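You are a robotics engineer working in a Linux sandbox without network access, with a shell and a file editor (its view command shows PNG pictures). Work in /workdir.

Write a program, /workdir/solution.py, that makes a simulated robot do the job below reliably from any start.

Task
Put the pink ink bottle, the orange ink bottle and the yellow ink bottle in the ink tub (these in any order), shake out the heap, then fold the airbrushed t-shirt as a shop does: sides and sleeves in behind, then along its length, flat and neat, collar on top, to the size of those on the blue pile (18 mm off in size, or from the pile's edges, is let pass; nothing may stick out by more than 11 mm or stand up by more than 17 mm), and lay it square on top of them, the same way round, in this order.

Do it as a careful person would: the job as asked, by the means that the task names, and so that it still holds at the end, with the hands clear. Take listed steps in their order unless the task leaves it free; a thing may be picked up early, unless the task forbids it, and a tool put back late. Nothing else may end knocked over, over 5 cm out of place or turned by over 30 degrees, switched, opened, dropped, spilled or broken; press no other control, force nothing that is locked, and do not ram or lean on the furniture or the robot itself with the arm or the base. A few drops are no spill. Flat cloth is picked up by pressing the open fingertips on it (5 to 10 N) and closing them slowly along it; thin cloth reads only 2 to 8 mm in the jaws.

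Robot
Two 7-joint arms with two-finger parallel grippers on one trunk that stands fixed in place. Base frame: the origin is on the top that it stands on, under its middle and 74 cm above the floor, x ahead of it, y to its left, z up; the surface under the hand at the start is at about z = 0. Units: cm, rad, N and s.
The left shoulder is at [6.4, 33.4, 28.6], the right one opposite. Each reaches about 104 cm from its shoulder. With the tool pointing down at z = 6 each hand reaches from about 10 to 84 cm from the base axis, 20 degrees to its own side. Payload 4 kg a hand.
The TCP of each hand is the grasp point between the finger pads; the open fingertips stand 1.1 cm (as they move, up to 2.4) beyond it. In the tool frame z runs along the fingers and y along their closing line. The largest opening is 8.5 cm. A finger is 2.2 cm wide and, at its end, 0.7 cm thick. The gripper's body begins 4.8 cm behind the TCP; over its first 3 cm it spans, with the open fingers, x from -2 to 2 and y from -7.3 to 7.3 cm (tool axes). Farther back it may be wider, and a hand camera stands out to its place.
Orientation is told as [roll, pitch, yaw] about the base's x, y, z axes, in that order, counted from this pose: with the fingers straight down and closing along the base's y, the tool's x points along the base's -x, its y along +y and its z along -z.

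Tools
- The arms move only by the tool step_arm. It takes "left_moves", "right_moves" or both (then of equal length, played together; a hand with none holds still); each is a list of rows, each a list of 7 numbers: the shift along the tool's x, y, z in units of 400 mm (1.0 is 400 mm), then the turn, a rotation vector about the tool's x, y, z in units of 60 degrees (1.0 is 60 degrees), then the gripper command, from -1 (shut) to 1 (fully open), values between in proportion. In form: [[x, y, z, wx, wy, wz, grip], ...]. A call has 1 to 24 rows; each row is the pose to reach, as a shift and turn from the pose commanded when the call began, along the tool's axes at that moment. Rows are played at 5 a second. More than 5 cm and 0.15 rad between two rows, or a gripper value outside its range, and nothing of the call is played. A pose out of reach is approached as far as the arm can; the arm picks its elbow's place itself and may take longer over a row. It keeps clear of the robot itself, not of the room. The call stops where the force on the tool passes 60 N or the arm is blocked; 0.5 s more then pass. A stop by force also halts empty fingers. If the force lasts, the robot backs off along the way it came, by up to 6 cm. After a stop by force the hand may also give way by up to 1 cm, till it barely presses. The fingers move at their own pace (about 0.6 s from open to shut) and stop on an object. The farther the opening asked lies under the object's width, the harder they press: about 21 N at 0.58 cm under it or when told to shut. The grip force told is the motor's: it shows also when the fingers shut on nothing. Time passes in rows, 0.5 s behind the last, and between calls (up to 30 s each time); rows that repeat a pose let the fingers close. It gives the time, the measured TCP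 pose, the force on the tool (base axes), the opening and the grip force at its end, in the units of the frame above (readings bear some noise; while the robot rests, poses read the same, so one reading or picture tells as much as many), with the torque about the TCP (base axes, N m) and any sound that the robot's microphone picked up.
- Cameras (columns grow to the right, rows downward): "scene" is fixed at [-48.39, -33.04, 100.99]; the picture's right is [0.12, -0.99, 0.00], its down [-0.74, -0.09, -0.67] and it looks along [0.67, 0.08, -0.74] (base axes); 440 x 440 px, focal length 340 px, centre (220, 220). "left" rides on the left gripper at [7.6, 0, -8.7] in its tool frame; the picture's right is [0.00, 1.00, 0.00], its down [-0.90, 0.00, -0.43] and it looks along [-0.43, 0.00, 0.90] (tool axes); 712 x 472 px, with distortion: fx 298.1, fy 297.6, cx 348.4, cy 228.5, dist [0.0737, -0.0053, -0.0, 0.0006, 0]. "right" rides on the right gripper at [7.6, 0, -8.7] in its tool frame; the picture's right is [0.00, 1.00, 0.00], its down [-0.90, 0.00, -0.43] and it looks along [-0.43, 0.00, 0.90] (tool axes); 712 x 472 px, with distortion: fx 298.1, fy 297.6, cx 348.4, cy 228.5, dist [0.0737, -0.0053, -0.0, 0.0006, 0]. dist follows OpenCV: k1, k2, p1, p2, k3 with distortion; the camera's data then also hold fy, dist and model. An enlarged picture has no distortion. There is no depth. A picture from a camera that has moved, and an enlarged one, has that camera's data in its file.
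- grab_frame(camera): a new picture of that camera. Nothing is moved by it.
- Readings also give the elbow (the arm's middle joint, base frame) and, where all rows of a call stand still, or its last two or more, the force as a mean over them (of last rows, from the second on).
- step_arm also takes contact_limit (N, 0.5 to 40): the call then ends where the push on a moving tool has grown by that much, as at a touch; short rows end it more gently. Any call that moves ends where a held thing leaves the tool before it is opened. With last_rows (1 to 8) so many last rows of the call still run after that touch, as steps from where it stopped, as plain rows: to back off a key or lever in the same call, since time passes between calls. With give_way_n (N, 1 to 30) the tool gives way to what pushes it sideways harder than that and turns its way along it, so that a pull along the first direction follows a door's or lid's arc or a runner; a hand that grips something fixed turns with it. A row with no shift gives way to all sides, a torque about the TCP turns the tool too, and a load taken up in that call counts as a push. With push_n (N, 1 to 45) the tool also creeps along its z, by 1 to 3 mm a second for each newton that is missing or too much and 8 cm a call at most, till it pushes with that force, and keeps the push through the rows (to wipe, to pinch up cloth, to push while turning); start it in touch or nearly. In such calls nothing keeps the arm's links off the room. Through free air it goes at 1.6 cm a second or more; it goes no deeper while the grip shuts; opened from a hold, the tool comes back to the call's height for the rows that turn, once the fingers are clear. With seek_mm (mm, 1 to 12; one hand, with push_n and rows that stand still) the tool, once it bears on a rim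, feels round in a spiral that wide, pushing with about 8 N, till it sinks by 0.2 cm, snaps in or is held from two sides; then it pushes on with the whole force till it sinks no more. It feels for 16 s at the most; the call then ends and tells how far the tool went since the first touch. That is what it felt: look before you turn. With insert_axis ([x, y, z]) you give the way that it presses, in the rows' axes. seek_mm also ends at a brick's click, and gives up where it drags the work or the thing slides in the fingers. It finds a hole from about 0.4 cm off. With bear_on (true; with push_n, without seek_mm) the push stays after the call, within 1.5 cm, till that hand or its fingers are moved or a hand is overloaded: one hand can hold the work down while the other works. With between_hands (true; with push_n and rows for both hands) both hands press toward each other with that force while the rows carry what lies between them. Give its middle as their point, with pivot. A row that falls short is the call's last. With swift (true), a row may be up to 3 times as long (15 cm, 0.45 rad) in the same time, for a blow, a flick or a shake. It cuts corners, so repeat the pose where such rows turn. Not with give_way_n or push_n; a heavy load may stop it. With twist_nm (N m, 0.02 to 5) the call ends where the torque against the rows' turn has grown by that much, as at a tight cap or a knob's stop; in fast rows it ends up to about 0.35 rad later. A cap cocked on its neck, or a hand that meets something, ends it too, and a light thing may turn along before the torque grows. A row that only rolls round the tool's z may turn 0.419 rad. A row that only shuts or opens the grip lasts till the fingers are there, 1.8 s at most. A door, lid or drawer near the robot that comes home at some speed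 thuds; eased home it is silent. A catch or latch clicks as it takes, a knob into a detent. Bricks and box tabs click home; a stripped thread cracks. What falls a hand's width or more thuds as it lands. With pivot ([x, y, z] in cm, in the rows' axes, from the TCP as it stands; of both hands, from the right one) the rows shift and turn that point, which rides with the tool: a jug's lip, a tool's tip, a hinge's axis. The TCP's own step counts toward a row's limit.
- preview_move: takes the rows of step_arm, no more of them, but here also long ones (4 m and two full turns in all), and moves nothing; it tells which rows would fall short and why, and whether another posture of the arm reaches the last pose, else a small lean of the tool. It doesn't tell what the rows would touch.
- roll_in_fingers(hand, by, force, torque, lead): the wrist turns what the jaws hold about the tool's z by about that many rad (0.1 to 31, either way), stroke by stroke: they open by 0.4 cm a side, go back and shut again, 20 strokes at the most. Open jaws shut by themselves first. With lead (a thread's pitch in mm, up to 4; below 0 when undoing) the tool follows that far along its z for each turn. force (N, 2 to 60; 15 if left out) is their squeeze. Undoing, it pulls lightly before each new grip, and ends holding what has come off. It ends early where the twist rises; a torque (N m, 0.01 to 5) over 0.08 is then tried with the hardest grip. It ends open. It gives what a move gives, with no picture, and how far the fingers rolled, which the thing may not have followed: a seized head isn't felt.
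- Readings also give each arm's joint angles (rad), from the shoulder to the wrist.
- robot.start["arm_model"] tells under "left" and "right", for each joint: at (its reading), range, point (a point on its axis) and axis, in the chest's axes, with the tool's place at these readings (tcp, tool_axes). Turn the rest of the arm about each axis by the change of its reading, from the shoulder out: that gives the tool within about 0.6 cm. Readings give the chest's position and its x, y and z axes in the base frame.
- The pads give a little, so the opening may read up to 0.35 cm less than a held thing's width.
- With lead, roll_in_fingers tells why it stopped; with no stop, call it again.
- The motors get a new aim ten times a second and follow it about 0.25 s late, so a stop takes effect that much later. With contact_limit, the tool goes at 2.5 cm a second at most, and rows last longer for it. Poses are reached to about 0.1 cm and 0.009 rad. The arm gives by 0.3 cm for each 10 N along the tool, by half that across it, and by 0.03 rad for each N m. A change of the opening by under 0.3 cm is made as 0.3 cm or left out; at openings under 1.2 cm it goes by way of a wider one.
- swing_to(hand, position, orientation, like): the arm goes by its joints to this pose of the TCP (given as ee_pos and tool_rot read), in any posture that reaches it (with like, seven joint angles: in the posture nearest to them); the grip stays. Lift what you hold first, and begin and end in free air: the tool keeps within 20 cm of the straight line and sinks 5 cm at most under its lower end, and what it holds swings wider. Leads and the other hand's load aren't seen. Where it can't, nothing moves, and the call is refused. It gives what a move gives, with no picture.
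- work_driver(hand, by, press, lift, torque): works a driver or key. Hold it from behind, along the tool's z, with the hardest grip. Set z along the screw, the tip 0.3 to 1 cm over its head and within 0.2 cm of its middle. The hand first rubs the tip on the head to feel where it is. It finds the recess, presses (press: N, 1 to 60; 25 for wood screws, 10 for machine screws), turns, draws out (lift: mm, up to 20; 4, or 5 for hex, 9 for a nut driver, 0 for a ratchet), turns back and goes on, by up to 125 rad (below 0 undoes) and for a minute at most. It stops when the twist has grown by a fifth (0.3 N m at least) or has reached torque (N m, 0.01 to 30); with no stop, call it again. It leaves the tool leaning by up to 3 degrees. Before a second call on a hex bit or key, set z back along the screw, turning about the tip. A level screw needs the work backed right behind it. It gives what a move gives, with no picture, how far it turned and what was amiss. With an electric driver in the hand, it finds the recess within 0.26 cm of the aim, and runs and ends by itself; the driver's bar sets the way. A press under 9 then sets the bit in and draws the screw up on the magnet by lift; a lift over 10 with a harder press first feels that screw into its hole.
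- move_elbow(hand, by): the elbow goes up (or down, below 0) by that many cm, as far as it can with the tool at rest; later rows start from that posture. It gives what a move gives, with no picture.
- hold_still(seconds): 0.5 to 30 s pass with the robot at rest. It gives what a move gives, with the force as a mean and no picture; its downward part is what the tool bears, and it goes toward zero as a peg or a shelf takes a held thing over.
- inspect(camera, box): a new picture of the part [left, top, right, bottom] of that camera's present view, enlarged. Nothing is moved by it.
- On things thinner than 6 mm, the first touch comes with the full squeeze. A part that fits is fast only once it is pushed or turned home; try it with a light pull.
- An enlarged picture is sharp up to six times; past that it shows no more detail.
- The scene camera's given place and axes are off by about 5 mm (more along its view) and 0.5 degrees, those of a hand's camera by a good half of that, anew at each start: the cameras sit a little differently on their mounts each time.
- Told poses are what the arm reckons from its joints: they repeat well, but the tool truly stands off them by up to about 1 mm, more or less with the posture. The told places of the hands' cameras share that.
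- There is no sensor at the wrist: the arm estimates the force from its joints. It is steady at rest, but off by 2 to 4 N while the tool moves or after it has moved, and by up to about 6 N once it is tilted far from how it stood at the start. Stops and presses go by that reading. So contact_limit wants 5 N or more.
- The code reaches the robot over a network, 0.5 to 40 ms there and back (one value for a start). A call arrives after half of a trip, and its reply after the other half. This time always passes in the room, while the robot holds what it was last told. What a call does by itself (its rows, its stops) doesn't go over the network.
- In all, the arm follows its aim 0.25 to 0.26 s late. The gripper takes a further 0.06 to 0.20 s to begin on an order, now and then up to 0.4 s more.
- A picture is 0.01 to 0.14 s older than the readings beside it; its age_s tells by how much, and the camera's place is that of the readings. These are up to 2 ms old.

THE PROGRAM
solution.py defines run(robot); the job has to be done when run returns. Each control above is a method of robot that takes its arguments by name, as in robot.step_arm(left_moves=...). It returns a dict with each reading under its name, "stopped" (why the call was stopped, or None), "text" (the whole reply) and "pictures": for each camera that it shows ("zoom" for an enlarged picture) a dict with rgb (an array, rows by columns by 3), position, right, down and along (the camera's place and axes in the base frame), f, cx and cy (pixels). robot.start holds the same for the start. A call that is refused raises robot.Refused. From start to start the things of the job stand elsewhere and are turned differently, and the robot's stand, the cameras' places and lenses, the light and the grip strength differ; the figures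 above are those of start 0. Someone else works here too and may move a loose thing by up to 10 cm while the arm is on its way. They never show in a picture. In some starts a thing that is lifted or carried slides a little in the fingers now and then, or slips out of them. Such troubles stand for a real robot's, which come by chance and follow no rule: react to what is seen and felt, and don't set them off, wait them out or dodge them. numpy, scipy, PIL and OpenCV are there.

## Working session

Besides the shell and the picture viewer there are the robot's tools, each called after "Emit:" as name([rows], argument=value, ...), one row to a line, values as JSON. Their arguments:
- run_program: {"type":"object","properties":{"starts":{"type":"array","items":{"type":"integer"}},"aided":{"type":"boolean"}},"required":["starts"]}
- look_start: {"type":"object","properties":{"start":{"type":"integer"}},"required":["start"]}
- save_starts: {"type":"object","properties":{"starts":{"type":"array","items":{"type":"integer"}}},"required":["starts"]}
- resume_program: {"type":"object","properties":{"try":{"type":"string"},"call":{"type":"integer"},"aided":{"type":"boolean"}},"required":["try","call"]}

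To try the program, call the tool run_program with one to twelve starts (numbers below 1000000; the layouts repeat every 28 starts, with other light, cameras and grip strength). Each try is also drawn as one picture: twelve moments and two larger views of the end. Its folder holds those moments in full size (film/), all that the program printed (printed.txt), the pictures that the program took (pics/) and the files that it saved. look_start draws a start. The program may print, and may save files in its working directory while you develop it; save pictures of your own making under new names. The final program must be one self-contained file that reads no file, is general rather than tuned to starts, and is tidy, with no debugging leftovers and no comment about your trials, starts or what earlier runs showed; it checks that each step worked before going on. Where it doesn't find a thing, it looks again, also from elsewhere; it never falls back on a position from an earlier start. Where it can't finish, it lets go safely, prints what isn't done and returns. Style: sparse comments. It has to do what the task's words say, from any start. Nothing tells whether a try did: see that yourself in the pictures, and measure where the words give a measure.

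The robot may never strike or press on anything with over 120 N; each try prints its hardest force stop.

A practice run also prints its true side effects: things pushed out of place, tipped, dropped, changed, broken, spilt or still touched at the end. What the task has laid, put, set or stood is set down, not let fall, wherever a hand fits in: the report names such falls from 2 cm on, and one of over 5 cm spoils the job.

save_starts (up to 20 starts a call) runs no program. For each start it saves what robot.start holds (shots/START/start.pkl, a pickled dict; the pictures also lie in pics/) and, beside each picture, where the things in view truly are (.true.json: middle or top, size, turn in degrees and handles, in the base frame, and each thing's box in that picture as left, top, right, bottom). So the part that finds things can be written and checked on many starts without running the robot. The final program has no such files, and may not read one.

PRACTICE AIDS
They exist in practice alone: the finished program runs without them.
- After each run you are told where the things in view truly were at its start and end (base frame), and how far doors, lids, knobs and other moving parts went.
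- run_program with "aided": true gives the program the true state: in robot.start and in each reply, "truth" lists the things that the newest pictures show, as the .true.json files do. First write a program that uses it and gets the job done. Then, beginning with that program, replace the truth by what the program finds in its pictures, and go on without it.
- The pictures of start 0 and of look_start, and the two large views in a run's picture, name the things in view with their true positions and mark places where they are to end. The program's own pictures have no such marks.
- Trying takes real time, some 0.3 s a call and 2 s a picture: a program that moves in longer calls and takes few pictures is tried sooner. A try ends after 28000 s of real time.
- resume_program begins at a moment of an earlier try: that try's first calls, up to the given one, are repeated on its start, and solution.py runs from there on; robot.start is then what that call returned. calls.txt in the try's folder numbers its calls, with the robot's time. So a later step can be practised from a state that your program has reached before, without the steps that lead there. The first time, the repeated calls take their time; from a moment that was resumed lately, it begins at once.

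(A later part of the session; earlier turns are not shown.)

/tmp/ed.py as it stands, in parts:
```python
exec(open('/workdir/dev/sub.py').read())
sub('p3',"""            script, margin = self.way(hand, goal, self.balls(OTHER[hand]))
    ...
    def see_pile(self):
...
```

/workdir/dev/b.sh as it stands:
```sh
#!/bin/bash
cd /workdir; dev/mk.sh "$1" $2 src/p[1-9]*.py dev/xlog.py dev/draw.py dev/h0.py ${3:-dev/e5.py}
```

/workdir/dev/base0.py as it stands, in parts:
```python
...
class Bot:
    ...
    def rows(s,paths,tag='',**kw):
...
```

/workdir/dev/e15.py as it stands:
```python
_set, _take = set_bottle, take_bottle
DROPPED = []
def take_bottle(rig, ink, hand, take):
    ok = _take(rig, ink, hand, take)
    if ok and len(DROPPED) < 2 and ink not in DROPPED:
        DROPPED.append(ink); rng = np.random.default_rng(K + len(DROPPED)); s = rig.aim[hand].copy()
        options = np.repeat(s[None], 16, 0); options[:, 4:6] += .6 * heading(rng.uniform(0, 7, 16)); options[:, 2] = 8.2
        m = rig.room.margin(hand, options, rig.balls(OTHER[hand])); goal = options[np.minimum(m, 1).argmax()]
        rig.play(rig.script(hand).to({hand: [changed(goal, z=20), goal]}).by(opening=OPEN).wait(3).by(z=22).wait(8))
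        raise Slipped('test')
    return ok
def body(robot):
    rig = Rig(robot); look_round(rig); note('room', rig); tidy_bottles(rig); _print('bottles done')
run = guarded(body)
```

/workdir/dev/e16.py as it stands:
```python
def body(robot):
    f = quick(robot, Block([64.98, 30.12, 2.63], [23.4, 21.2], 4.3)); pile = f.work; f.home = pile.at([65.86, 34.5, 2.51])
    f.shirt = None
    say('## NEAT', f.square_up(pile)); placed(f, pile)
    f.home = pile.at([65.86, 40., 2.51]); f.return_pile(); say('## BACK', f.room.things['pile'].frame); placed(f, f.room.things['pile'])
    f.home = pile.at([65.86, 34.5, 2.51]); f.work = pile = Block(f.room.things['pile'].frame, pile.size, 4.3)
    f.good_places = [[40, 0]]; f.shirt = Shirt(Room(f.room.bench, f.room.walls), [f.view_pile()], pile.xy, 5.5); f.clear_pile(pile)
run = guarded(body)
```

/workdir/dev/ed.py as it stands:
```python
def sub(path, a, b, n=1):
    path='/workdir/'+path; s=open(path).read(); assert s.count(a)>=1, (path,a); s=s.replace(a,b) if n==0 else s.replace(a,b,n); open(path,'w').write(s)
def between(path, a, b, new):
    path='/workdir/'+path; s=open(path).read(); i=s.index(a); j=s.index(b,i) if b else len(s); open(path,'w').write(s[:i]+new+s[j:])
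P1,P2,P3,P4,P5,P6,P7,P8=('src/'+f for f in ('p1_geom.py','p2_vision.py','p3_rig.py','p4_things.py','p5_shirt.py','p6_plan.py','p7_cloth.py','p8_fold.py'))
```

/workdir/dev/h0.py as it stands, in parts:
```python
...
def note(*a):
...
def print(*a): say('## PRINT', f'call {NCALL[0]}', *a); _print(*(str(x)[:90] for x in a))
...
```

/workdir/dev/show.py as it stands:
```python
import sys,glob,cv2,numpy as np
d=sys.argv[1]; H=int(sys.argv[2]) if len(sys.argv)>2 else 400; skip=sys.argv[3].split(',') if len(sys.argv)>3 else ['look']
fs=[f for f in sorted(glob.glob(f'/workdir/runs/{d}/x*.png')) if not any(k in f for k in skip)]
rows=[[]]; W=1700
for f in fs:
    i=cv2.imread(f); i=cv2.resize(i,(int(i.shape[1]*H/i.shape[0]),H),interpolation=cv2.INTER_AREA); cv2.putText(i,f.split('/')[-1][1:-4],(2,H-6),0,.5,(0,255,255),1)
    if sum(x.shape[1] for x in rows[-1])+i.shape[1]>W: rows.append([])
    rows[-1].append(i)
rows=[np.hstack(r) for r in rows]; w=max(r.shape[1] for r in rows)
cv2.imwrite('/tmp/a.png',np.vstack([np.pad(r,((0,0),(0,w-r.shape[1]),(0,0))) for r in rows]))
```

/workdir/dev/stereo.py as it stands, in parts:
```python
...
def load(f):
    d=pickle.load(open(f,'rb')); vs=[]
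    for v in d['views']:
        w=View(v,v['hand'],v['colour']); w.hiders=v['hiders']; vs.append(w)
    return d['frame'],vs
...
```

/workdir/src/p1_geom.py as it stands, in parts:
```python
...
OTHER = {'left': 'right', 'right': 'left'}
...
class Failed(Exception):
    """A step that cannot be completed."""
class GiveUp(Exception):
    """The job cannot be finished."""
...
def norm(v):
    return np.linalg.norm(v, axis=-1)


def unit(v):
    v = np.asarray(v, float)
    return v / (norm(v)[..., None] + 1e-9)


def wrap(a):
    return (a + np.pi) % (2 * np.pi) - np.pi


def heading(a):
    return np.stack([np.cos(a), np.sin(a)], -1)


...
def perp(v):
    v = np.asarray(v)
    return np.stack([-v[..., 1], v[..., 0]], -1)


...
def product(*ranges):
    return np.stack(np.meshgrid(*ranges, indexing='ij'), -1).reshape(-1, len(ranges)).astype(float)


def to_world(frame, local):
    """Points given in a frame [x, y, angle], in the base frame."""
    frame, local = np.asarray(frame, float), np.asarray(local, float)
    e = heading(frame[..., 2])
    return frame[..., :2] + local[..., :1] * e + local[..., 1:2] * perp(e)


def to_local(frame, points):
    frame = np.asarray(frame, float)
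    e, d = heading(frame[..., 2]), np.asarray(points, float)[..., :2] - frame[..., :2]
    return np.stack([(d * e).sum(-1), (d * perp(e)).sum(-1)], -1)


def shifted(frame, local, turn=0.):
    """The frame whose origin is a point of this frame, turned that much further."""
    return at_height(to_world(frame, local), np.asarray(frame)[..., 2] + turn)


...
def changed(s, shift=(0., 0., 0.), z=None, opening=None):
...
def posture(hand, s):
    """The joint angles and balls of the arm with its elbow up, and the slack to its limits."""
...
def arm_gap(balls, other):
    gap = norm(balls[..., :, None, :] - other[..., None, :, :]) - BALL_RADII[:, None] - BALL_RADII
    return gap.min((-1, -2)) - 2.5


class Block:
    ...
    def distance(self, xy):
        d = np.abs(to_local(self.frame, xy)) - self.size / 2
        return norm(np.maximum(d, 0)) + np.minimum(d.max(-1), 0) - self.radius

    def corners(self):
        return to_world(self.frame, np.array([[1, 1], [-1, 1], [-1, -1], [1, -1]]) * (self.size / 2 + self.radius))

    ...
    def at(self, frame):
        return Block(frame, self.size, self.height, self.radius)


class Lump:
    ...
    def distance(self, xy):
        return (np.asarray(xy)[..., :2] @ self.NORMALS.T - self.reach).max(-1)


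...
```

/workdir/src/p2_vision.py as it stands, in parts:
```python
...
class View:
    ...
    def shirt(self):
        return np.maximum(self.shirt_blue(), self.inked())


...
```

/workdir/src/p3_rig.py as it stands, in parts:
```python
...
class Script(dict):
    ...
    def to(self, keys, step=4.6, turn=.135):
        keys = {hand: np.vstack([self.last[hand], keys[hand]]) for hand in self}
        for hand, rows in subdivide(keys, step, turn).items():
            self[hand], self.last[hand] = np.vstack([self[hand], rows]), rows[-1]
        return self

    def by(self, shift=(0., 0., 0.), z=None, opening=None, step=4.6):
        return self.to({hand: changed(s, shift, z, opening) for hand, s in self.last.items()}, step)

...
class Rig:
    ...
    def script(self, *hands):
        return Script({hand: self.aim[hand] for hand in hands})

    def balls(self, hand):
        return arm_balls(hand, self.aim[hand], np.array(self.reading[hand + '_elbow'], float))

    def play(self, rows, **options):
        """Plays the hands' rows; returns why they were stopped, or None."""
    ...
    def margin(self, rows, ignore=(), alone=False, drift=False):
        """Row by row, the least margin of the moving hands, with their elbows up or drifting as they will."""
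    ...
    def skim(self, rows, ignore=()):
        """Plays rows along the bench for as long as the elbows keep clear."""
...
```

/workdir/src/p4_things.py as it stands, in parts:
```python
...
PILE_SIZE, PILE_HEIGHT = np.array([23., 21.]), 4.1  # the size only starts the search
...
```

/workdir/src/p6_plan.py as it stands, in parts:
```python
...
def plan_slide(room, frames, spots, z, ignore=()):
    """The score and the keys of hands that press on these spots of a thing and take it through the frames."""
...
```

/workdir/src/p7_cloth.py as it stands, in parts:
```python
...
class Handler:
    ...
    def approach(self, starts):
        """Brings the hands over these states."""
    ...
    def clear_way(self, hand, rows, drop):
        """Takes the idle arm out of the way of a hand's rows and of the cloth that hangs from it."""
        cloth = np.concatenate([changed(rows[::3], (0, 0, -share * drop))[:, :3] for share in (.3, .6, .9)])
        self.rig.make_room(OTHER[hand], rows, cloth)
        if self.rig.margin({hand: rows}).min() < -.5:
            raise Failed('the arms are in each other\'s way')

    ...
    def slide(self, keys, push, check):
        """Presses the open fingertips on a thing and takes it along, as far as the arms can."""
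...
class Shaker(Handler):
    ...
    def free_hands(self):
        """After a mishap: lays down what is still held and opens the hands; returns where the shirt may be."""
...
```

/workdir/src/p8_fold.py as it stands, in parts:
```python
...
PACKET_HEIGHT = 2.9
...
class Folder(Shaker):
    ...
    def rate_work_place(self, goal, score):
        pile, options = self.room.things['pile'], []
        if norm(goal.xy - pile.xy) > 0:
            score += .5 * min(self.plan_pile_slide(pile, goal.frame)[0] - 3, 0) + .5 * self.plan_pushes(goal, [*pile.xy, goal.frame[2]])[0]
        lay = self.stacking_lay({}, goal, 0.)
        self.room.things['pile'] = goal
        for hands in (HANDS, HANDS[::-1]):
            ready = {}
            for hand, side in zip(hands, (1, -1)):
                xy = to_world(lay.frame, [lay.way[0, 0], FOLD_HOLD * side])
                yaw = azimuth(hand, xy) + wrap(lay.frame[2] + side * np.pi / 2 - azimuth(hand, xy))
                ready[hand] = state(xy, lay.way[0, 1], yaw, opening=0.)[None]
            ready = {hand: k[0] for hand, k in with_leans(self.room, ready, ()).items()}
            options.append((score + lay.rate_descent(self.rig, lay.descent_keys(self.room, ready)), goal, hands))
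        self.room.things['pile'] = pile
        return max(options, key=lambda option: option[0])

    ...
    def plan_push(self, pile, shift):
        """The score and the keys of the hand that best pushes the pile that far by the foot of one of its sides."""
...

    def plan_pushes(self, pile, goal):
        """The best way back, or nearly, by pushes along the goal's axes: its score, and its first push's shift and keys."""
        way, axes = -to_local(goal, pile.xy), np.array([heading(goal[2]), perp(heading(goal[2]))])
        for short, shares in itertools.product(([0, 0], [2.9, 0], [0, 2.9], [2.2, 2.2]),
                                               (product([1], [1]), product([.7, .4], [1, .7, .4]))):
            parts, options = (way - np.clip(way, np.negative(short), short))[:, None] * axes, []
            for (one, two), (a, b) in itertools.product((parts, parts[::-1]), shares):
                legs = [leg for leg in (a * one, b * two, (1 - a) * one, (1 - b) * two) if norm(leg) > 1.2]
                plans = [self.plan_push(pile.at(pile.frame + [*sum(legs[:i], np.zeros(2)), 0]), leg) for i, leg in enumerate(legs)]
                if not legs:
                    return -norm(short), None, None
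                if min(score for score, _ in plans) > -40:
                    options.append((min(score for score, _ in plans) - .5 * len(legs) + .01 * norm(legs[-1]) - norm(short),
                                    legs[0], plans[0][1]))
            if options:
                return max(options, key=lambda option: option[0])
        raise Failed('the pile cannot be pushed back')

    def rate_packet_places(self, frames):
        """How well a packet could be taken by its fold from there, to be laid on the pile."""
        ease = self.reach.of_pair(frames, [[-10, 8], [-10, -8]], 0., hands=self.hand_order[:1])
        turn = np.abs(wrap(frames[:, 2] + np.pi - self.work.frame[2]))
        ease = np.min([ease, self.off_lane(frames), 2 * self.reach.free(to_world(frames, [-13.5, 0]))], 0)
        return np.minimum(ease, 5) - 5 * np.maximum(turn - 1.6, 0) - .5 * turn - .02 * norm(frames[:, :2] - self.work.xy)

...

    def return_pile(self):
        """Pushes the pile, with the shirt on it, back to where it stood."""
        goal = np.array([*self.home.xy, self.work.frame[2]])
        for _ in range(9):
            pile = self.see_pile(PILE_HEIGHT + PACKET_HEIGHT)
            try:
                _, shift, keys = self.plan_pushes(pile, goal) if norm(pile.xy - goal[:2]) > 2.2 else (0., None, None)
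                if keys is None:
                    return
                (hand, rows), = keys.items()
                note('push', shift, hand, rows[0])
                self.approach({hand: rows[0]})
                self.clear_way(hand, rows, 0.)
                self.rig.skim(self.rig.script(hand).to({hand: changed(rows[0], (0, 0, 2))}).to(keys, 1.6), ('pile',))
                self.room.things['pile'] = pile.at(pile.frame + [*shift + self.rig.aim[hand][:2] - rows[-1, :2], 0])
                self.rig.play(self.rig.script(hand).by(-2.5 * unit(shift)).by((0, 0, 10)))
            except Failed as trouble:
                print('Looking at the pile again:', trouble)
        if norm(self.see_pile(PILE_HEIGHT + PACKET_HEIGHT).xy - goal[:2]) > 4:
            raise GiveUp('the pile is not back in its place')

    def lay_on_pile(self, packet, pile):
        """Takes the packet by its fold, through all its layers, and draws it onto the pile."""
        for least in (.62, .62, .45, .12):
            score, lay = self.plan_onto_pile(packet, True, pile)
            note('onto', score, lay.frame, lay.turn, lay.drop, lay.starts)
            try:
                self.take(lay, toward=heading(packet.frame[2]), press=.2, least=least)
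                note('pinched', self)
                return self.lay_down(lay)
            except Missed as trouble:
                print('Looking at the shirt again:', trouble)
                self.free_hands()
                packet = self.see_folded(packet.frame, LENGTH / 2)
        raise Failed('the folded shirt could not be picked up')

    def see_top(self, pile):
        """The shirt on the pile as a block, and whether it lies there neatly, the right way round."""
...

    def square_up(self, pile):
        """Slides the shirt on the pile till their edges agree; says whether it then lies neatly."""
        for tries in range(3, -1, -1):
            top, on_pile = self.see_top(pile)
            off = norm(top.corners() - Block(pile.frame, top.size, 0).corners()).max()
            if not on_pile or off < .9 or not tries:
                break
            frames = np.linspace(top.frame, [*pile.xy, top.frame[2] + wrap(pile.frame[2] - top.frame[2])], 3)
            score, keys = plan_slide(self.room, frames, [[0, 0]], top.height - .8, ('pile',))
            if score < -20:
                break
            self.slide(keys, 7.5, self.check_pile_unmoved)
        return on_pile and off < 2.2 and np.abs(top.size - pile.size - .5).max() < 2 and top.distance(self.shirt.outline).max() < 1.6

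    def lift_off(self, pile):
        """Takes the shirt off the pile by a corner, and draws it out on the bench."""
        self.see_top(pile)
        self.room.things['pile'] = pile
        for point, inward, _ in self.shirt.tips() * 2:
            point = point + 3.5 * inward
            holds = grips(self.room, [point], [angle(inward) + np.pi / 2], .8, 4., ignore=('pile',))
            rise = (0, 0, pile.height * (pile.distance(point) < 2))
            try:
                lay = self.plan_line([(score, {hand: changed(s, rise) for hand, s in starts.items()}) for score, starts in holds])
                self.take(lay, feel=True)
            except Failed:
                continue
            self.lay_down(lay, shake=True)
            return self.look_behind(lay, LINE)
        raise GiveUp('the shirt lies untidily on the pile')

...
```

Emit:
resume_program(try="025_start24", call=308, aided=true)

```text
start 24: the program ran to its end; ended at 757 s after 5 calls; force stops 0; side effects: none; picture: runs/026_start24/film.png
truly, at the start (base frame, cm): pink ink bottle middle [28.6, -13.3, 5.0], turned 35.0 degrees; ink tub inside top [13.2, -17.6, 0.4], turned 52.0 degrees; orange ink bottle middle [25.0, -8.2, 5.0], turned 24.0 degrees; yellow ink bottle middle [16.5, -1.3, 5.0], turned 59.0 degrees; airbrushed t-shirt middle [42.4, 62.4, 3.2], its own corners (two of the hem, then the upper outer ends) [[43.8, 68.4, 0.2], [41.0, 61.3, 0.1], [32.4, 57.2, 0.8], [35.9, 66.1, 1.3]], the middle of its top edge [31.6, 56.9, 0.4], 19% lying open; folded t-shirt middle [66.2, 34.1, 3.1], turned 56.0 degrees; folded t-shirt middle [64.5, 34.0, 1.0], turned 54.0 degrees
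truly, at the end (base frame, cm): pink ink bottle middle [17.4, -16.5, 5.4], turned 23.0 degrees; ink tub inside top [13.2, -17.6, 0.4], turned 52.0 degrees; orange ink bottle middle [11.6, -16.0, 5.4], turned 50.0 degrees; yellow ink bottle middle [13.3, -21.6, 5.4], turned 96.0 degrees; airbrushed t-shirt middle [67.5, 29.3, 5.2], its own corners (two of the hem, then the upper outer ends) [[53.8, 31.7, 5.2], [62.8, 43.4, 4.4], [63.6, 28.7, 5.6], [66.6, 31.4, 5.3]], the middle of its top edge [57.2, 35.2, 5.3], 29% lying open; folded t-shirt middle [65.4, 29.7, 3.1], turned 63.0 degrees; folded t-shirt middle [63.8, 29.5, 1.0], turned 60.0 degrees; ink tub middle [13.2, -17.6, 2.3], turned 52.0 degrees
error Failed("the arms are in each other's way")
```

```bash
cd /workdir; cat runs/026_start24/log.txt | cut -c1-250; python dev/show.py runs/026_start24 360 0 2>&1 | tail -3
```

```text
[1 t=746.5 R=482] step 15  |r [39.82, -32.96, 25.89] F[2.9, -1.3, -0.9] w8.5 e[1, -54, 65] 
[2 t=751.6 R=487] swin  {'hand': 'right'} |r [39.91, -33.06, 25.93] F[0.5, -2.3, -0.5] w8.5 e[5, -33, 71] 
[3 t=753.8 R=488] step 7  |l [58.01, 32.95, 38.05] F[0.6, 0.9, -0.1] w8.53 e[15, 34, 70] 
[4 t=753.8 R=490] grab  {'camera': 'left'} 
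## PILE 4 [66.31 30.1   2.56] [24.53 22.22] 0.8 [([65.4, 29.7, 3.1], 63.0, [21.5, 24.4, 2.1]), ([63.8, 29.5, 1.0], 60.0, [21.5, 24.4, 2.1])]
## PLACED top 7.1 size None corners [-11.81  10.81 -12.42 -10.23  10.84 -10.59  11.44   8.65] own [11.35  5.49 10.19 -9.23  1.5   2.65  0.46 -1.25 10.41  0.7 ] [5.2, 4.4, 5.6, 5.3, 5.3]
## R=491 call 4 top [-1.16 -0.64] -0.06558264307853756 [1.13 1.02] 0.41932576850456194
[5 t=757.1 R=494] step 6  |l [66.2, 30.09, 16.8] F[0.8, -0.2, 0.9] w8.14 e[36, 33, 58] 
Traceback (most recent call last):
  File "solution.py", line 2832, in run
    try: body(robot)
         ~~~~^^^^^^^
  File "solution.py", line 2862, in body
    say('## NEAT', f.square_up(pile)); placed(f, pile)
                   ~~~~~~~~~~~^^^^^^
  File "solution.py", line 2637, in square_up
    self.slide(keys, 7.5, self.check_pile_unmoved)
    ~~~~~~~~~~^^^^^^^^^^^^^^^^^^^^^^^^^^^^^^^^^^^^
  File "solution.py", line 1930, in slide
    self.clear_way(*next(iter(keys.items())), 0.)
    ~~~~~~~~~~~~~~^^^^^^^^^^^^^^^^^^^^^^^^^^^^^^^
  File "solution.py", line 1905, in clear_way
    raise Failed('the arms are in each other\'s way')
<run_path>.Failed: the arms are in each other's way

    return _nx.concatenate(arrs, 1, dtype=dtype, casting=casting)
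           ~~~~~~~~~~~~~~~^^^^^^^^^^^^^^^^^^^^^^^^^^^^^^^^^^^^^^^
ValueError: need at least one array to concatenate
```

View /tmp/a.png

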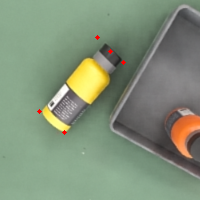

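```bash
cd /workdir; cat > /tmp/e.py <<'E'
import sys; sys.path.insert(0,'/workdir/dev')
from ed import *
sub(P7,"if self.rig.margin({hand: rows}).min() < -.5:","if arm_gap(posture(hand, rows)[1], self.rig.balls(OTHER[hand])).min() < -.5:")
E
python /tmp/e.py; dev/b.sh "" 1500 dev/e16.py; cat dev/show.py
```

```text
2867 solution.py
import sys,glob,cv2,numpy as np
d=sys.argv[1]; H=int(sys.argv[2]) if len(sys.argv)>2 else 400; skip=sys.argv[3].split(',') if len(sys.argv)>3 else ['look']
fs=[f for f in sorted(glob.glob(f'/workdir/runs/{d}/x*.png')) if not any(k in f for k in skip)]
rows=[[]]; W=1700
for f in fs:
    i=cv2.imread(f); i=cv2.resize(i,(int(i.shape[1]*H/i.shape[0]),H),interpolation=cv2.INTER_AREA); cv2.putText(i,f.split('/')[-1][1:-4],(2,H-6),0,.5,(0,255,255),1)
    if sum(x.shape[1] for x in rows[-1])+i.shape[1]>W: rows.append([])
    rows[-1].append(i)
rows=[np.hstack(r) for r in rows]; w=max(r.shape[1] for r in rows)
cv2.imwrite('/tmp/a.png',np.vstack([np.pad(r,((0,0),(0,w-r.shape[1]),(0,0))) for r in rows]))
```

Emit:
resume_program(try="025_start24", call=308, aided=true)

```text
start 24: the program ran to its end; ended at 833 s after 60 calls; force stops 0; side effects: none; picture: runs/027_start24/film.png
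truly, at the start (base frame, cm): pink ink bottle middle [28.6, -13.3, 5.0], turned 35.0 degrees; ink tub inside top [13.2, -17.6, 0.4], turned 52.0 degrees; orange ink bottle middle [25.0, -8.2, 5.0], turned 24.0 degrees; yellow ink bottle middle [16.5, -1.3, 5.0], turned 59.0 degrees; airbrushed t-shirt middle [42.4, 62.4, 3.2], its own corners (two of the hem, then the upper outer ends) [[43.8, 68.4, 0.2], [41.0, 61.3, 0.1], [32.4, 57.2, 0.8], [35.9, 66.1, 1.3]], the middle of its top edge [31.6, 56.9, 0.4], 19% lying open; folded t-shirt middle [66.2, 34.1, 3.1], turned 56.0 degrees; folded t-shirt middle [64.5, 34.0, 1.0], turned 54.0 degrees
truly, at the end (base frame, cm): pink ink bottle middle [17.4, -16.5, 5.4], turned 23.0 degrees; ink tub inside top [13.2, -17.6, 0.4], turned 52.0 degrees; orange ink bottle middle [11.6, -16.0, 5.4], turned 50.0 degrees; yellow ink bottle middle [13.3, -21.6, 5.4], turned 96.0 degrees; airbrushed t-shirt middle [71.2, 35.4, 5.1], its own corners (two of the hem, then the upper outer ends) [[57.9, 38.6, 5.1], [67.9, 50.0, 4.2], [67.4, 34.8, 5.0], [70.3, 37.5, 5.3]], the middle of its top edge [61.2, 41.8, 5.4], 29% lying open; ink tub middle [13.2, -17.6, 2.3], turned 52.0 degrees
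Looking at the pile again: the pile cannot be pushed back
Looking at the pile again: the pile cannot be pushed back
Looking at the pile again: the pile cannot be pushed back
Looking at the pile again: the pile cannot be pushed back
Looking at the pile again: the pile cannot be pushed back
Looking at the pile again: the pile cannot be pushed back
Looking at the pile again: the pile cannot be pushed back
Looking at the pile again: the pile cannot be pushed back
error GiveUp('the pile is not back in its place')
```

```bash
cd /workdir; cat runs/027_start24/log.txt | grep -v grab | cut -c1-230; python dev/show.py runs/027_start24 300 0 2>&1 | tail -3
```

```text
[1 t=750.6 R=58] step 15  |r [40.01, -32.97, 26.0] F[1.5, -2.5, 0.1] w8.5 e[1, -54, 65] 
[2 t=756.6 R=65] swin  {'hand': 'right'} |r [40.0, -32.95, 26.01] F[1.1, -1.6, -0.5] w8.5 e[5, -33, 71] 
[3 t=758.7 R=68] step 7  |l [57.92, 33.03, 38.08] F[0.2, 0.4, -1.4] w8.53 e[15, 34, 70] 
## PILE 4 [66.27 30.11  2.57] [24.57 22.27] 0.74 [([65.4, 29.7, 3.1], 63.0, [21.5, 24.4, 2.1]), ([63.8, 29.5, 1.0], 60.0, [21.5, 24.4, 2.1])]
## PLACED top 7.1 size None corners [-11.8   10.84 -12.49 -10.21  10.77 -10.65  11.44   8.59] own [11.34  5.43 10.13 -9.28  1.48  2.63  0.42 -1.26 10.38  0.65] [5.2, 4.4, 5.6, 5.3, 5.3]
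## R=70 call 4 top [-1.13 -0.62] -0.06213860252070136 [1.17 1.07] 0.3586764087115615
[5 t=761.9 R=73] step 6  |l [66.29, 29.99, 16.77] F[0.5, 1.4, -0.4] w8.14 e[36, 33, 58] 
[7 t=764.8 R=87] step 5  |l [66.25, 30.1, 7.53] F[-0.1, 2.4, 0.9] w8.03 e[39, 33, 54] 
[8 t=766.9 R=107] step 8 {'push_n': 7.5} |l [66.3, 30.09, 6.29] F[0.3, 1.6, 3.6] w8.06 e[40, 33, 54] 
[9 t=768.1 R=123] step 3  |l [65.09, 30.08, 6.22] F[3.4, 1.3, 4.0] w8.06 e[39, 33, 55] 
[10 t=769.5 R=137] step 2  |l [64.89, 30.09, 14.97] F[0.7, 0.7, 0.5] w8.53 e[36, 33, 58] 
[11 t=772.1 R=141] step 6  |l [57.99, 32.86, 37.84] F[-0.3, 1.1, -0.6] w8.53 e[15, 34, 70] 
## PILE 12 [66.05 30.03  2.56] [24.2  22.31] 0.77 [([65.4, 29.7, 3.1], 63.0, [21.5, 24.4, 2.1]), ([63.8, 29.5, 1.0], 60.0, [21.5, 24.4, 2.1])]
## PLACED top 7.4 size None corners [-11.64  10.83 -11.99 -10.27  10.72 -10.89  11.27   8.8 ] own [11.29  5.47 10.21 -9.55  1.39  2.73  0.56 -1.15 10.46  0.87] [5.2, 4.3, 5.0, 5.3, 5.4]
## R=143 call 12 top [-0.98 -0.44] -0.06505997614278858 [0.8  1.11] 0.37240018343394077
[13 t=775.2 R=147] step 5  |l [66.06, 30.18, 16.79] F[0.4, 2.1, -0.9] w8.14 e[36, 33, 58] 
[15 t=777.6 R=156] step 5  |l [65.97, 30.0, 7.65] F[0.5, 0.1, 1.0] w8.14 e[39, 33, 55] 
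[16 t=780.2 R=182] step 8 {'push_n': 7.5} |l [66.02, 30.01, 6.24] F[-0.4, 1.2, 1.9] w8.03 e[39, 33, 54] 
[17 t=781.4 R=197] step 3  |l [65.23, 30.17, 6.15] F[2.7, 0.4, 4.8] w8.06 e[39, 32, 55] 
[18 t=782.8 R=208] step 2  |l [65.01, 30.11, 14.94] F[-0.2, 1.3, 0.1] w8.5 e[36, 33, 58] 
[19 t=784.7 R=210] step 6  |l [58.05, 32.87, 37.98] F[-0.4, 0.6, -1.8] w8.5 e[15, 34, 70] 
## PILE 20 [65.92 29.98  2.57] [24.15 22.32] 0.78 [([65.4, 29.7, 3.1], 63.0, [21.5, 24.4, 2.1]), ([63.7, 29.5, 1.0], 60.0, [21.5, 24.4, 2.1])]
## PLACED top 7.5 size None corners [-11.47  10.77 -11.86 -10.33  10.71 -10.96  11.3    8.72] own [11.31  5.39 10.2  -9.63  1.4   2.67  0.71 -1.23 10.56  0.85] [5.1, 4.3, 5.0, 5.3, 5.4]
## R=212 call 20 top [-0.89 -0.34] -0.06317481382968948 [0.75 1.12] 0.32712481495361523
[21 t=786.8 R=214] step 5  |l [65.96, 29.91, 16.64] F[-0.7, 1.7, 0.0] w8.21 e[36, 32, 58] 
[23 t=788.5 R=220] step 5  |l [65.9, 29.99, 7.6] F[-0.1, 1.3, 1.5] w8.21 e[39, 32, 55] 
[24 t=790.6 R=236] step 8 {'push_n': 7.5} |l [65.95, 29.96, 6.11] F[-1.8, 2.0, 7.6] w8.06 e[40, 32, 54] 
[25 t=791.7 R=248] step 3  |l [65.33, 30.07, 6.08] F[4.1, 1.4, 4.1] w8.14 e[39, 32, 55] 
[26 t=793.2 R=259] step 2  |l [64.93, 30.15, 14.63] F[0.0, 0.7, 1.2] w8.5 e[36, 32, 58] 
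[27 t=795.1 R=261] step 6  |l [58.01, 33.05, 37.83] F[0.1, 1.9, -1.1] w8.5 e[15, 34, 70] 
## PILE 28 [65.61 29.99  2.57] [24.02 22.36] 0.78 [([65.2, 29.7, 3.1], 63.0, [21.5, 24.4, 2.1]), ([63.6, 29.5, 1.0], 60.0, [21.5, 24.4, 2.1])]
## PLACED top 7.5 size None corners [-11.58  10.72 -11.75 -10.35  10.93 -10.8   11.2    8.67] own [11.29  5.4  10.23 -9.71  1.38  2.67  0.77 -1.18 10.54  0.86] [5.1, 4.3, 5.0, 5.3, 5.4]
## R=263 call 28 top [-0.61 -0.2 ] -0.06290847723640125 [0.62 1.16] 0.43181957254122594
## NEAT True
[29 t=797.2 R=265] step 4  |l [59.79, 34.84, 20.48] F[0.8, 1.2, 0.4] w8.5 e[28, 35, 64] 
[31 t=798.2 R=268] step 2  |l [59.54, 30.39, 20.5] F[-1.3, 0.4, -0.6] w8.5 e[28, 33, 64] 
[33 t=799.2 R=271] step 2  |l [59.31, 25.84, 20.47] F[-0.4, 0.3, 0.1] w8.5 e[28, 31, 64] 
## PLACED 34 top 7.5 corners [-11.49  11.23 -12.99  -9.79   9.62 -11.66  11.11   7.75] own [ 11.     4.48   8.99 -10.53   0.93   2.38   0.09  -1.42   9.96  -0.01] [5.1, 4.3, 5.0, 5.3, 5.4] 5.1 [([65.2, 29.7, 3.1], 63.0), ([63.6, 2
[36 t=799.2 R=274] insp  {'camera': 'scene', 'box': [256, 288, 366, 398]} 
[37 t=801.4 R=276] step 5  |l [57.95, 33.1, 38.01] F[0.9, 1.3, -1.4] w8.5 e[14, 34, 70] 
## PILE 38 [65.63 30.03  2.57] [24.03 22.38] 0.78 [([65.2, 29.7, 3.1], 63.0, [21.5, 24.4, 2.1]), ([63.6, 29.5, 1.0], 60.0, [21.5, 24.4, 2.1])]
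## PLACED top 7.5 size None corners [-11.52  10.84 -11.82 -10.24  10.86 -10.82  11.24   8.64] own [11.32  5.37 10.16 -9.73  1.39  2.71  0.76 -1.14 10.53  0.83] [5.1, 4.3, 5.0, 5.3, 5.4]
## R=278 call 38 push [4.31 7.68] left [57.9  16.27  2.06  1.06  0.2   0.35  8.5 ]
[39 t=804.9 R=281] step 8  |l [57.86, 16.2, 11.0] F[-0.9, -0.2, -0.4] w8.5 e[26, 9, 57] 
[40 t=807.2 R=283] swin  {'hand': 'left'} |l [57.84, 16.23, 11.07] F[-1.8, 0.8, -0.4] w8.5 e[31, 18, 59] 
[41 t=810.5 R=305] step 14  |l [63.64, 25.94, 2.44] F[-3.5, -3.8, 6.2] w8.6 e[37, 22, 54] 
[42 t=812.0 R=310] step 4  |l [62.27, 23.97, 12.07] F[0.0, 0.0, -0.5] w8.5 e[33, 23, 59] 
[43 t=814.6 R=312] step 9  |l [66.99, 33.02, 50.03] F[-0.7, 0.1, 0.5] w8.5 e[27, 36, 65] 
## PILE 44 [70.24 36.1   2.5 ] [23.73 22.29] 0.74 []
## PLACED top 7.5 size None corners [-11.42  10.8  -11.81 -10.36  10.91 -10.83  11.33   8.61] own [11.37  5.39 10.21 -9.73  1.49  2.74  0.79 -1.16 10.65  0.85] [5.1, 4.2, 5.0, 5.3, 5.4]
## PRINT call 44 Looking at the pile again: the pile cannot be pushed back
[45 t=816.8 R=317] step 1  |l [66.99, 32.98, 49.99] F[-0.7, 0.1, 0.5] w8.5 e[27, 36, 65] 
## PILE 46 [70.2 36.1  2.5] [23.76 22.32] 0.73 []
## PLACED top 7.5 size None corners [-11.42  10.82 -11.87 -10.34  10.85 -10.88  11.33   8.56] own [11.36  5.34 10.15 -9.77  1.47  2.72  0.76 -1.18 10.63  0.8 ] [5.1, 4.2, 5.0, 5.3, 5.4]
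## PRINT call 46 Looking at the pile again: the pile cannot be pushed back
[47 t=818.7 R=321] step 1  |l [66.98, 32.99, 49.98] F[1.4, 1.1, -0.4] w8.5 e[27, 37, 65] 
## PILE 48 [70.21 36.11  2.5 ] [23.73 22.36] 0.74 []
## PLACED top 7.5 size None corners [-11.45  10.8  -11.84 -10.36  10.88 -10.83  11.31   8.61] own [11.35  5.39 10.18 -9.73  1.47  2.73  0.76 -1.17 10.62  0.85] [5.1, 4.2, 5.0, 5.3, 5.4]
## PRINT call 48 Looking at the pile again: the pile cannot be pushed back
[49 t=820.8 R=325] step 1  |l [67.05, 32.91, 49.98] F[0.6, 0.3, -0.6] w8.5 e[27, 36, 65] 
## PILE 50 [70.25 36.1   2.5 ] [23.74 22.34] 0.74 []
## PLACED top 7.5 size None corners [-11.41  10.82 -11.8  -10.34  10.92 -10.82  11.35   8.62] own [11.39  5.4  10.22 -9.72  1.51  2.75  0.8  -1.15 10.66  0.86] [5.1, 4.2, 5.0, 5.3, 5.4]
## PRINT call 50 Looking at the pile again: the pile cannot be pushed back
[51 t=823.7 R=331] step 1  |l [67.03, 33.05, 50.01] F[-0.6, -0.2, -1.9] w8.5 e[27, 36, 65] 
## PILE 52 [70.19 36.1   2.5 ] [23.8  22.35] 0.74 []
## PLACED top 7.5 size None corners [-11.46  10.78 -11.85 -10.38  10.87 -10.85  11.3    8.59] own [11.34  5.37 10.17 -9.75  1.45  2.71  0.75 -1.19 10.61  0.83] [5.1, 4.2, 5.0, 5.3, 5.4]
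## PRINT call 52 Looking at the pile again: the pile cannot be pushed back
[53 t=826.1 R=335] step 1  |l [67.0, 32.93, 50.0] F[-2.1, 0.9, -1.7] w8.5 e[27, 36, 65] 
## PILE 54 [70.24 36.09  2.5 ] [23.76 22.32] 0.74 []
## PLACED top 7.5 size None corners [-11.39  10.83 -11.83 -10.33  10.88 -10.86  11.37   8.58] own [11.4   5.36 10.19 -9.76  1.51  2.73  0.8  -1.17 10.66  0.82] [5.1, 4.2, 5.0, 5.3, 5.4]
## PRINT call 54 Looking at the pile again: the pile cannot be pushed back
[55 t=828.2 R=340] step 1  |l [66.99, 33.05, 50.03] F[-1.5, 1.4, -1.3] w8.5 e[27, 36, 65] 
## PILE 56 [70.2  36.11  2.5 ] [23.79 22.35] 0.73 []
## PLACED top 7.5 size None corners [-11.43  10.82 -11.87 -10.34  10.85 -10.86  11.32   8.58] own [11.35  5.36 10.15 -9.76  1.47  2.73  0.76 -1.17 10.62  0.82] [5.1, 4.2, 5.0, 5.3, 5.4]
## PRINT call 56 Looking at the pile again: the pile cannot be pushed back
[57 t=830.7 R=344] step 1  |l [66.99, 32.96, 50.0] F[0.4, 1.8, -0.2] w8.5 e[27, 37, 65] 
## PILE 58 [70.23 36.09  2.49] [23.75 22.28] 0.74 []
## PLACED top 7.5 size None corners [-11.47  10.75 -11.77 -10.41  10.95 -10.79  11.3    8.65] own [11.35  5.43 10.25 -9.69  1.48  2.74  0.8  -1.17 10.65  0.89] [5.1, 4.2, 5.0, 5.3, 5.4]
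## PRINT call 58 Looking at the pile again: the pile cannot be pushed back
[59 t=832.9 R=348] step 1  |l [67.0, 32.94, 49.9] F[-0.1, 1.4, 0.0] w8.5 e[27, 36, 65] 
## PILE 60 [70.26 36.12  2.5 ] [23.73 22.2 ] 0.79 []
## PLACED top 7.5 size None corners [-11.44  10.82 -11.79 -10.34  10.93 -10.78  11.33   8.66] own [11.37  5.44 10.23 -9.68  1.49  2.77  0.8  -1.13 10.66  0.9 ] [5.1, 4.2, 5.0, 5.3, 5.4]
Traceback (most recent call last):
  File "solution.py", line 2832, in run
    try: body(robot)
         ~~~~^^^^^^^
  File "solution.py", line 2863, in body
    f.home = pile.at([65.86, 40., 2.51]); f.return_pile(); say('## BACK', f.room.things['pile'].frame); placed(f, f.room.things['pile'])
                                          ~~~~~~~~~~~~~^^
  File "solution.py", line 2599, in return_pile
    raise GiveUp('the pile is not back in its place')
<run_path>.GiveUp: the pile is not back in its place

    return _nx.concatenate(arrs, 1, dtype=dtype, casting=casting)
           ~~~~~~~~~~~~~~~^^^^^^^^^^^^^^^^^^^^^^^^^^^^^^^^^^^^^^^
ValueError: need at least one array to concatenate
```

```bash
cd /workdir; python - <<'E'
import json,glob,numpy as np,pickle
for k in range(28):
    fs=glob.glob(f'shots/{k}/pics/*.true.json'); T={}
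    for f in fs:
        d=json.load(open(f)); L=[v for v in d.values() if isinstance(v,list)][0]
        for t in L:
            if t['name']=='folded t-shirt': T[t['centre'][2]]=t
    try: p=pickle.load(open(f'rooms/{k}.pkl','rb'))['pile']
    except Exception: p=None
    if len(T)>=2:
        zs=sorted(T); a,b=T[zs[-1]],T[zs[0]]; y=np.radians(a['yaw']+90); R=np.array([[np.cos(y),np.sin(y)],[-np.sin(y),np.cos(y)]])
        print(k,len(T),'low rel top',(R@(np.array(b['centre'])-a['centre'])[:2]).round(1),b['yaw']-a['yaw'], 'mine', None if p is None else ((R@(p['frame'][:2]-a['centre'][:2])).round(1), round((p['frame'][2]-y+np.pi/2)%np.pi-np.pi/2,3)))
E
grep -h "## PILE" runs/009_*/log.txt | cut -c1-170 | head -20; python dev/show.py 027_start24 330 look >/dev/null; python - <<'E'
import cv2,glob,numpy as np
fs=sorted(glob.glob('/workdir/runs/027_start24/x0[1-6]*.png')); print(fs)
cv2.imwrite('/tmp/a.png',np.hstack([cv2.resize(cv2.imread(f),(400,400)) for f in (fs[0],fs[3],fs[4],fs[5])]))
E
```

```text
1 2 low rel top [0.9 0.4] -3.0 mine (array([0.4, 0.2]), np.float64(-0.043))
3 2 low rel top [ 0.9 -0.2] -2.0 mine (array([ 0.4, -0.3]), np.float64(-0.015))
4 2 low rel top [1.  0.6] -2.0 mine (array([0.3, 0.1]), np.float64(-0.035))
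5 2 low rel top [0.9 0. ] -3.0 mine (array([ 0.2, -0.1]), np.float64(-0.03))
6 2 low rel top [0.9 0.6] -2.0 mine (array([-0. , -0.2]), np.float64(-0.036))
7 2 low rel top [1.3 0.7] -2.0 mine (array([-0.5,  0.4]), np.float64(-0.071))
8 2 low rel top [1.  0.5] -3.0 mine (array([0.5, 0. ]), np.float64(-0.029))
9 2 low rel top [ 1.  -0.1] -3.0 mine (array([0.9, 0.1]), np.float64(-0.014))
10 2 low rel top [ 1.1 -0.2] -3.0 mine (array([ 0.2, -0.6]), np.float64(-0.046))
11 2 low rel top [1.1 0.5] -3.0 mine (array([0.9, 0.5]), np.float64(-0.069))
14 2 low rel top [1.2 0.6] -2.0 mine (array([ 0.6, -0.2]), np.float64(-0.041))
15 2 low rel top [0.9 0.5] -2.0 mine (array([0.2, 0.2]), np.float64(-0.035))
18 2 low rel top [1.3 1. ] -3.0 mine (array([ 0.1, -0.1]), np.float64(-0.037))
19 2 low rel top [1.3 1. ] -2.0 mine (array([0.6, 0.2]), np.float64(-0.053))
22 2 low rel top [1.  0.1] -3.0 mine (array([ 0.1, -0. ]), np.float64(-0.046))
24 2 low rel top [1.4 1. ] -2.0 mine (array([ 0.4, -0.2]), np.float64(-0.032))
25 2 low rel top [0.9 0.2] -2.0 mine None
26 2 low rel top [1. 0.] -2.0 mine None
## PILE [27.1  80.45  2.9 ] [23.05 20.52] [([27.2, 80.1, 3.1], 79.0), ([26.2, 80.5, 1.0], 76.0)]
## PILE [24.18 65.7   2.96] [22.86 20.59] [([24.1, 65.3, 3.1], 81.0), ([23.3, 66.5, 1.0], 79.0)]
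## PILE [28.45 80.26  2.8 ] [23.06 20.49] [([28.6, 79.9, 3.1], 72.0), ([27.8, 80.5, 1.0], 72.0)]
## PILE [34.62 82.48  3.17] [23.29 20.82] [([34.8, 82.2, 3.1], 94.0), ([33.7, 81.6, 1.0], 91.0)]
## PILE [36.11 80.67  3.21] [23.32 20.65] [([36.2, 80.8, 3.1], 96.0), ([35.0, 79.9, 1.0], 93.0)]
## PILE [37.29 66.43  3.22] [23.02 20.74] [([37.2, 66.4, 3.1], 96.0), ([36.0, 65.6, 1.0], 93.0)]
## PILE [36.36 81.38  3.21] [23.19 20.89] [([36.4, 81.2, 3.1], 96.0), ([35.1, 80.3, 1.0], 93.0)]
## PILE [40.4  79.2   3.14] [23.25 20.74] []
## PILE [40.71 63.72  3.19] [22.94 20.54] [([40.8, 64.0, 3.1], 95.0), ([39.6, 64.0, 1.0], 93.0)]
## PILE [41.75 79.16  3.06] [22.83 20.49] []
## PILE [ 12.17 -69.41   0.04] [22.74 20.54] [([12.2, -69.3, 3.1], -86.0), ([13.3, -68.6, 1.0], -89.0)]
## PILE [ 19.33 -70.07   0.21] [23.31 20.83] [([19.4, -70.1, 3.1], -76.0), ([20.4, -68.8, 1.0], -79.0)]
## PILE [ 16.51 -56.1    0.22] [22.86 20.51] []
## PILE [ 19.43 -70.5    0.21] [23.23 20.78] [([19.6, -70.7, 3.1], -76.0), ([20.6, -69.4, 1.0], -78.0)]
## PILE [74.2  33.55  2.62] [22.94 20.73] [([73.9, 33.0, 3.1], 62.0), ([72.3, 32.7, 1.0], 60.0)]
## PILE [68.05 22.71  2.64] [23.08 20.79] [([67.7, 22.1, 3.1], 64.0), ([66.2, 21.9, 1.0], 61.0)]
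## PILE [75.15 35.26  2.62] [22.96 20.76] [([74.9, 34.7, 3.1], 62.0), ([73.3, 34.5, 1.0], 60.0)]
## PILE [35.87 81.77  3.24] [23.24 20.95] [([35.6, 81.4, 3.1], 97.0), ([34.4, 80.4, 1.0], 95.0)]
## PILE [29.13 80.29  2.86] [23.16 20.56] [([29.1, 80.0, 3.1], 76.0), ([28.1, 80.1, 1.0], 73.0)]
## PILE [25.11 66.32  2.87] [22.9  20.98] [([25.2, 66.2, 3.1], 76.0), ([24.2, 66.4, 1.0], 73.0)]
['/workdir/runs/027_start24/x01_pile.png', '/workdir/runs/027_start24/x02_pile.png', '/workdir/runs/027_start24/x03_pile.png', '/workdir/runs/027_start24/x04_pile.png', '/workdir/runs/027_start24/x05_end.png', '/workdir/runs/027_start24/x06_side.png']
```

View /tmp/a.png

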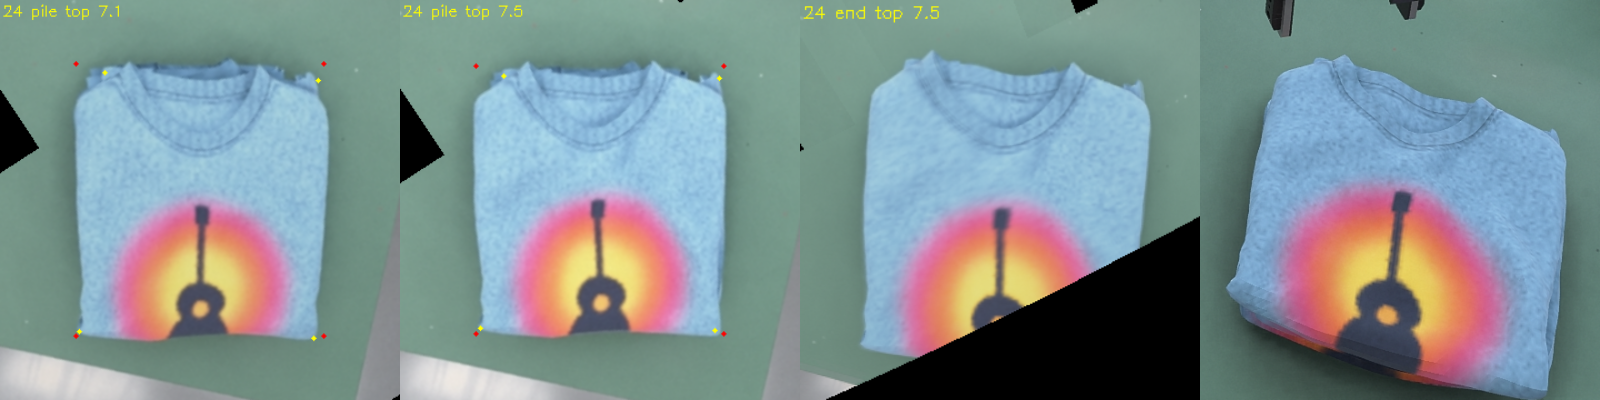

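```bash
cd /workdir; cat > /tmp/e.py <<'E'
import sys; sys.path.insert(0,'/workdir/dev')
from ed import *
between(P8,"    def plan_pushes(","    def rate_packet_places",'''    def plan_pushes(self, pile, goal, shortfalls):
        """The best way back, or nearly, by pushes along the goal's axes: its score, and its first push's shift and keys."""
        way, axes = -to_local(goal, pile.xy), np.array([heading(goal[2]), perp(heading(goal[2]))])
        shorts = [[0, 0]] + [short * np.array(share) for short in shortfalls for share in ([1, 0], [0, 1], [.7, .7])]
        for short, shares in itertools.product(shorts, (product([1], [1]), product([.7, .4], [1, .5]))):
            parts, options = (way - np.clip(way, np.negative(short), short))[:, None] * axes, []
            for (one, two), (a, b) in itertools.product((parts, parts[::-1]), shares):
                legs = [leg for leg in (a * one, b * two, (1 - a) * one, (1 - b) * two) if norm(leg) > 1.2]
                if not legs:
                    return -2 * norm(short), None, None
                plans = [self.plan_push(pile.at(pile.frame + [*sum(legs[:i], np.zeros(2)), 0]), leg) for i, leg in enumerate(legs)]
                score = min(score for score, _ in plans) - .5 * len(legs) + .01 * norm(legs[-1]) - 2 * norm(short)
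                options.append((score, legs[0], plans[0][1]))
            if max(score for score, _, _ in options) > -40:
                return max(options, key=lambda option: option[0])
        raise Failed('the pile cannot be pushed back')

''')
sub(P8,"self.plan_pushes(goal, [*pile.xy, goal.frame[2]])[0]","self.plan_pushes(goal, [*pile.xy, goal.frame[2]], [1.5])[0]")
between(P8,"    def return_pile(","    def lay_on_pile",'''    def push_pile(self, pile, shift, keys):
        (hand, rows), = keys.items()
        note('push', shift, hand, rows[0])
        self.approach({hand: rows[0]})
        self.clear_way(hand, rows, 0.)
        self.rig.skim(self.rig.script(hand).to({hand: changed(rows[0], (0, 0, 2))}).to(keys, 1.6), ('pile',))
        self.room.things['pile'] = pile.at(pile.frame + [*shift + self.rig.aim[hand][:2] - rows[-1, :2], 0])
        self.rig.play(self.rig.script(hand).by(-2.5 * unit(shift)).by((0, 0, 10)))

    def return_pile(self):
        """Pushes the pile, with the shirt on it, back to where it stood."""
        goal = np.array([*self.home.xy, self.work.frame[2]])
        for tries in range(9, -1, -1):
            pile = self.see_pile(PILE_HEIGHT + PACKET_HEIGHT)
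            if norm(pile.xy - goal[:2]) < (2.2 if tries > 4 else 3.8):
                return
            try:
                _, shift, keys = self.plan_pushes(pile, goal, [1.5, 2.7, 3.9])
                if keys is None:
                    return
                self.push_pile(pile, shift, keys)
            except Failed as trouble:
                print('Looking at the pile again:', trouble)
                self.free_hands()
        raise GiveUp('the pile is not back in its place')

''')
between(P8,"    def square_up(","    def lift_off",'''    def square_up(self, pile):
        """Slides the shirt on the pile, by its worst-placed side, till their edges agree; says whether it lies neatly."""
        spots = np.array([[-7., 0], [7, 0], [0, 5], [0, -5]])
        for tries in range(3, -1, -1):
            top, on_pile = self.see_top(pile)
            off = norm(top.corners() - top.at(pile.frame).corners()).max()
            if not on_pile or off < 1.3 or not tries:
                break
            moves = to_world(pile.frame, spots) - to_world(top.frame, spots)
            worst = norm(moves).argmax()
            start, move = shifted(top.frame, spots[worst]), np.r_[moves[worst], wrap(pile.frame[2] - top.frame[2])]
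            slack = np.r_[unit(moves[worst]), 0.]
            frames = start + np.array([0 * move, move + 1.1 * slack, move + .5 * slack])
            score, keys = plan_slide(self.room, frames, [[0, 0]], top.height - .8, ('pile',))
            if score < -20:
                break
            note('nudge', spots[worst], move)
            self.slide(keys, 7.5, self.check_pile_unmoved)
        return on_pile and off < 2.6 and np.abs(top.size - pile.size - .7).max() < 2 and top.distance(self.shirt.outline).max() < 1.6

''')
E
python /tmp/e.py; dev/b.sh "" 1000 dev/e15.py
```

```text
2883 solution.py
```

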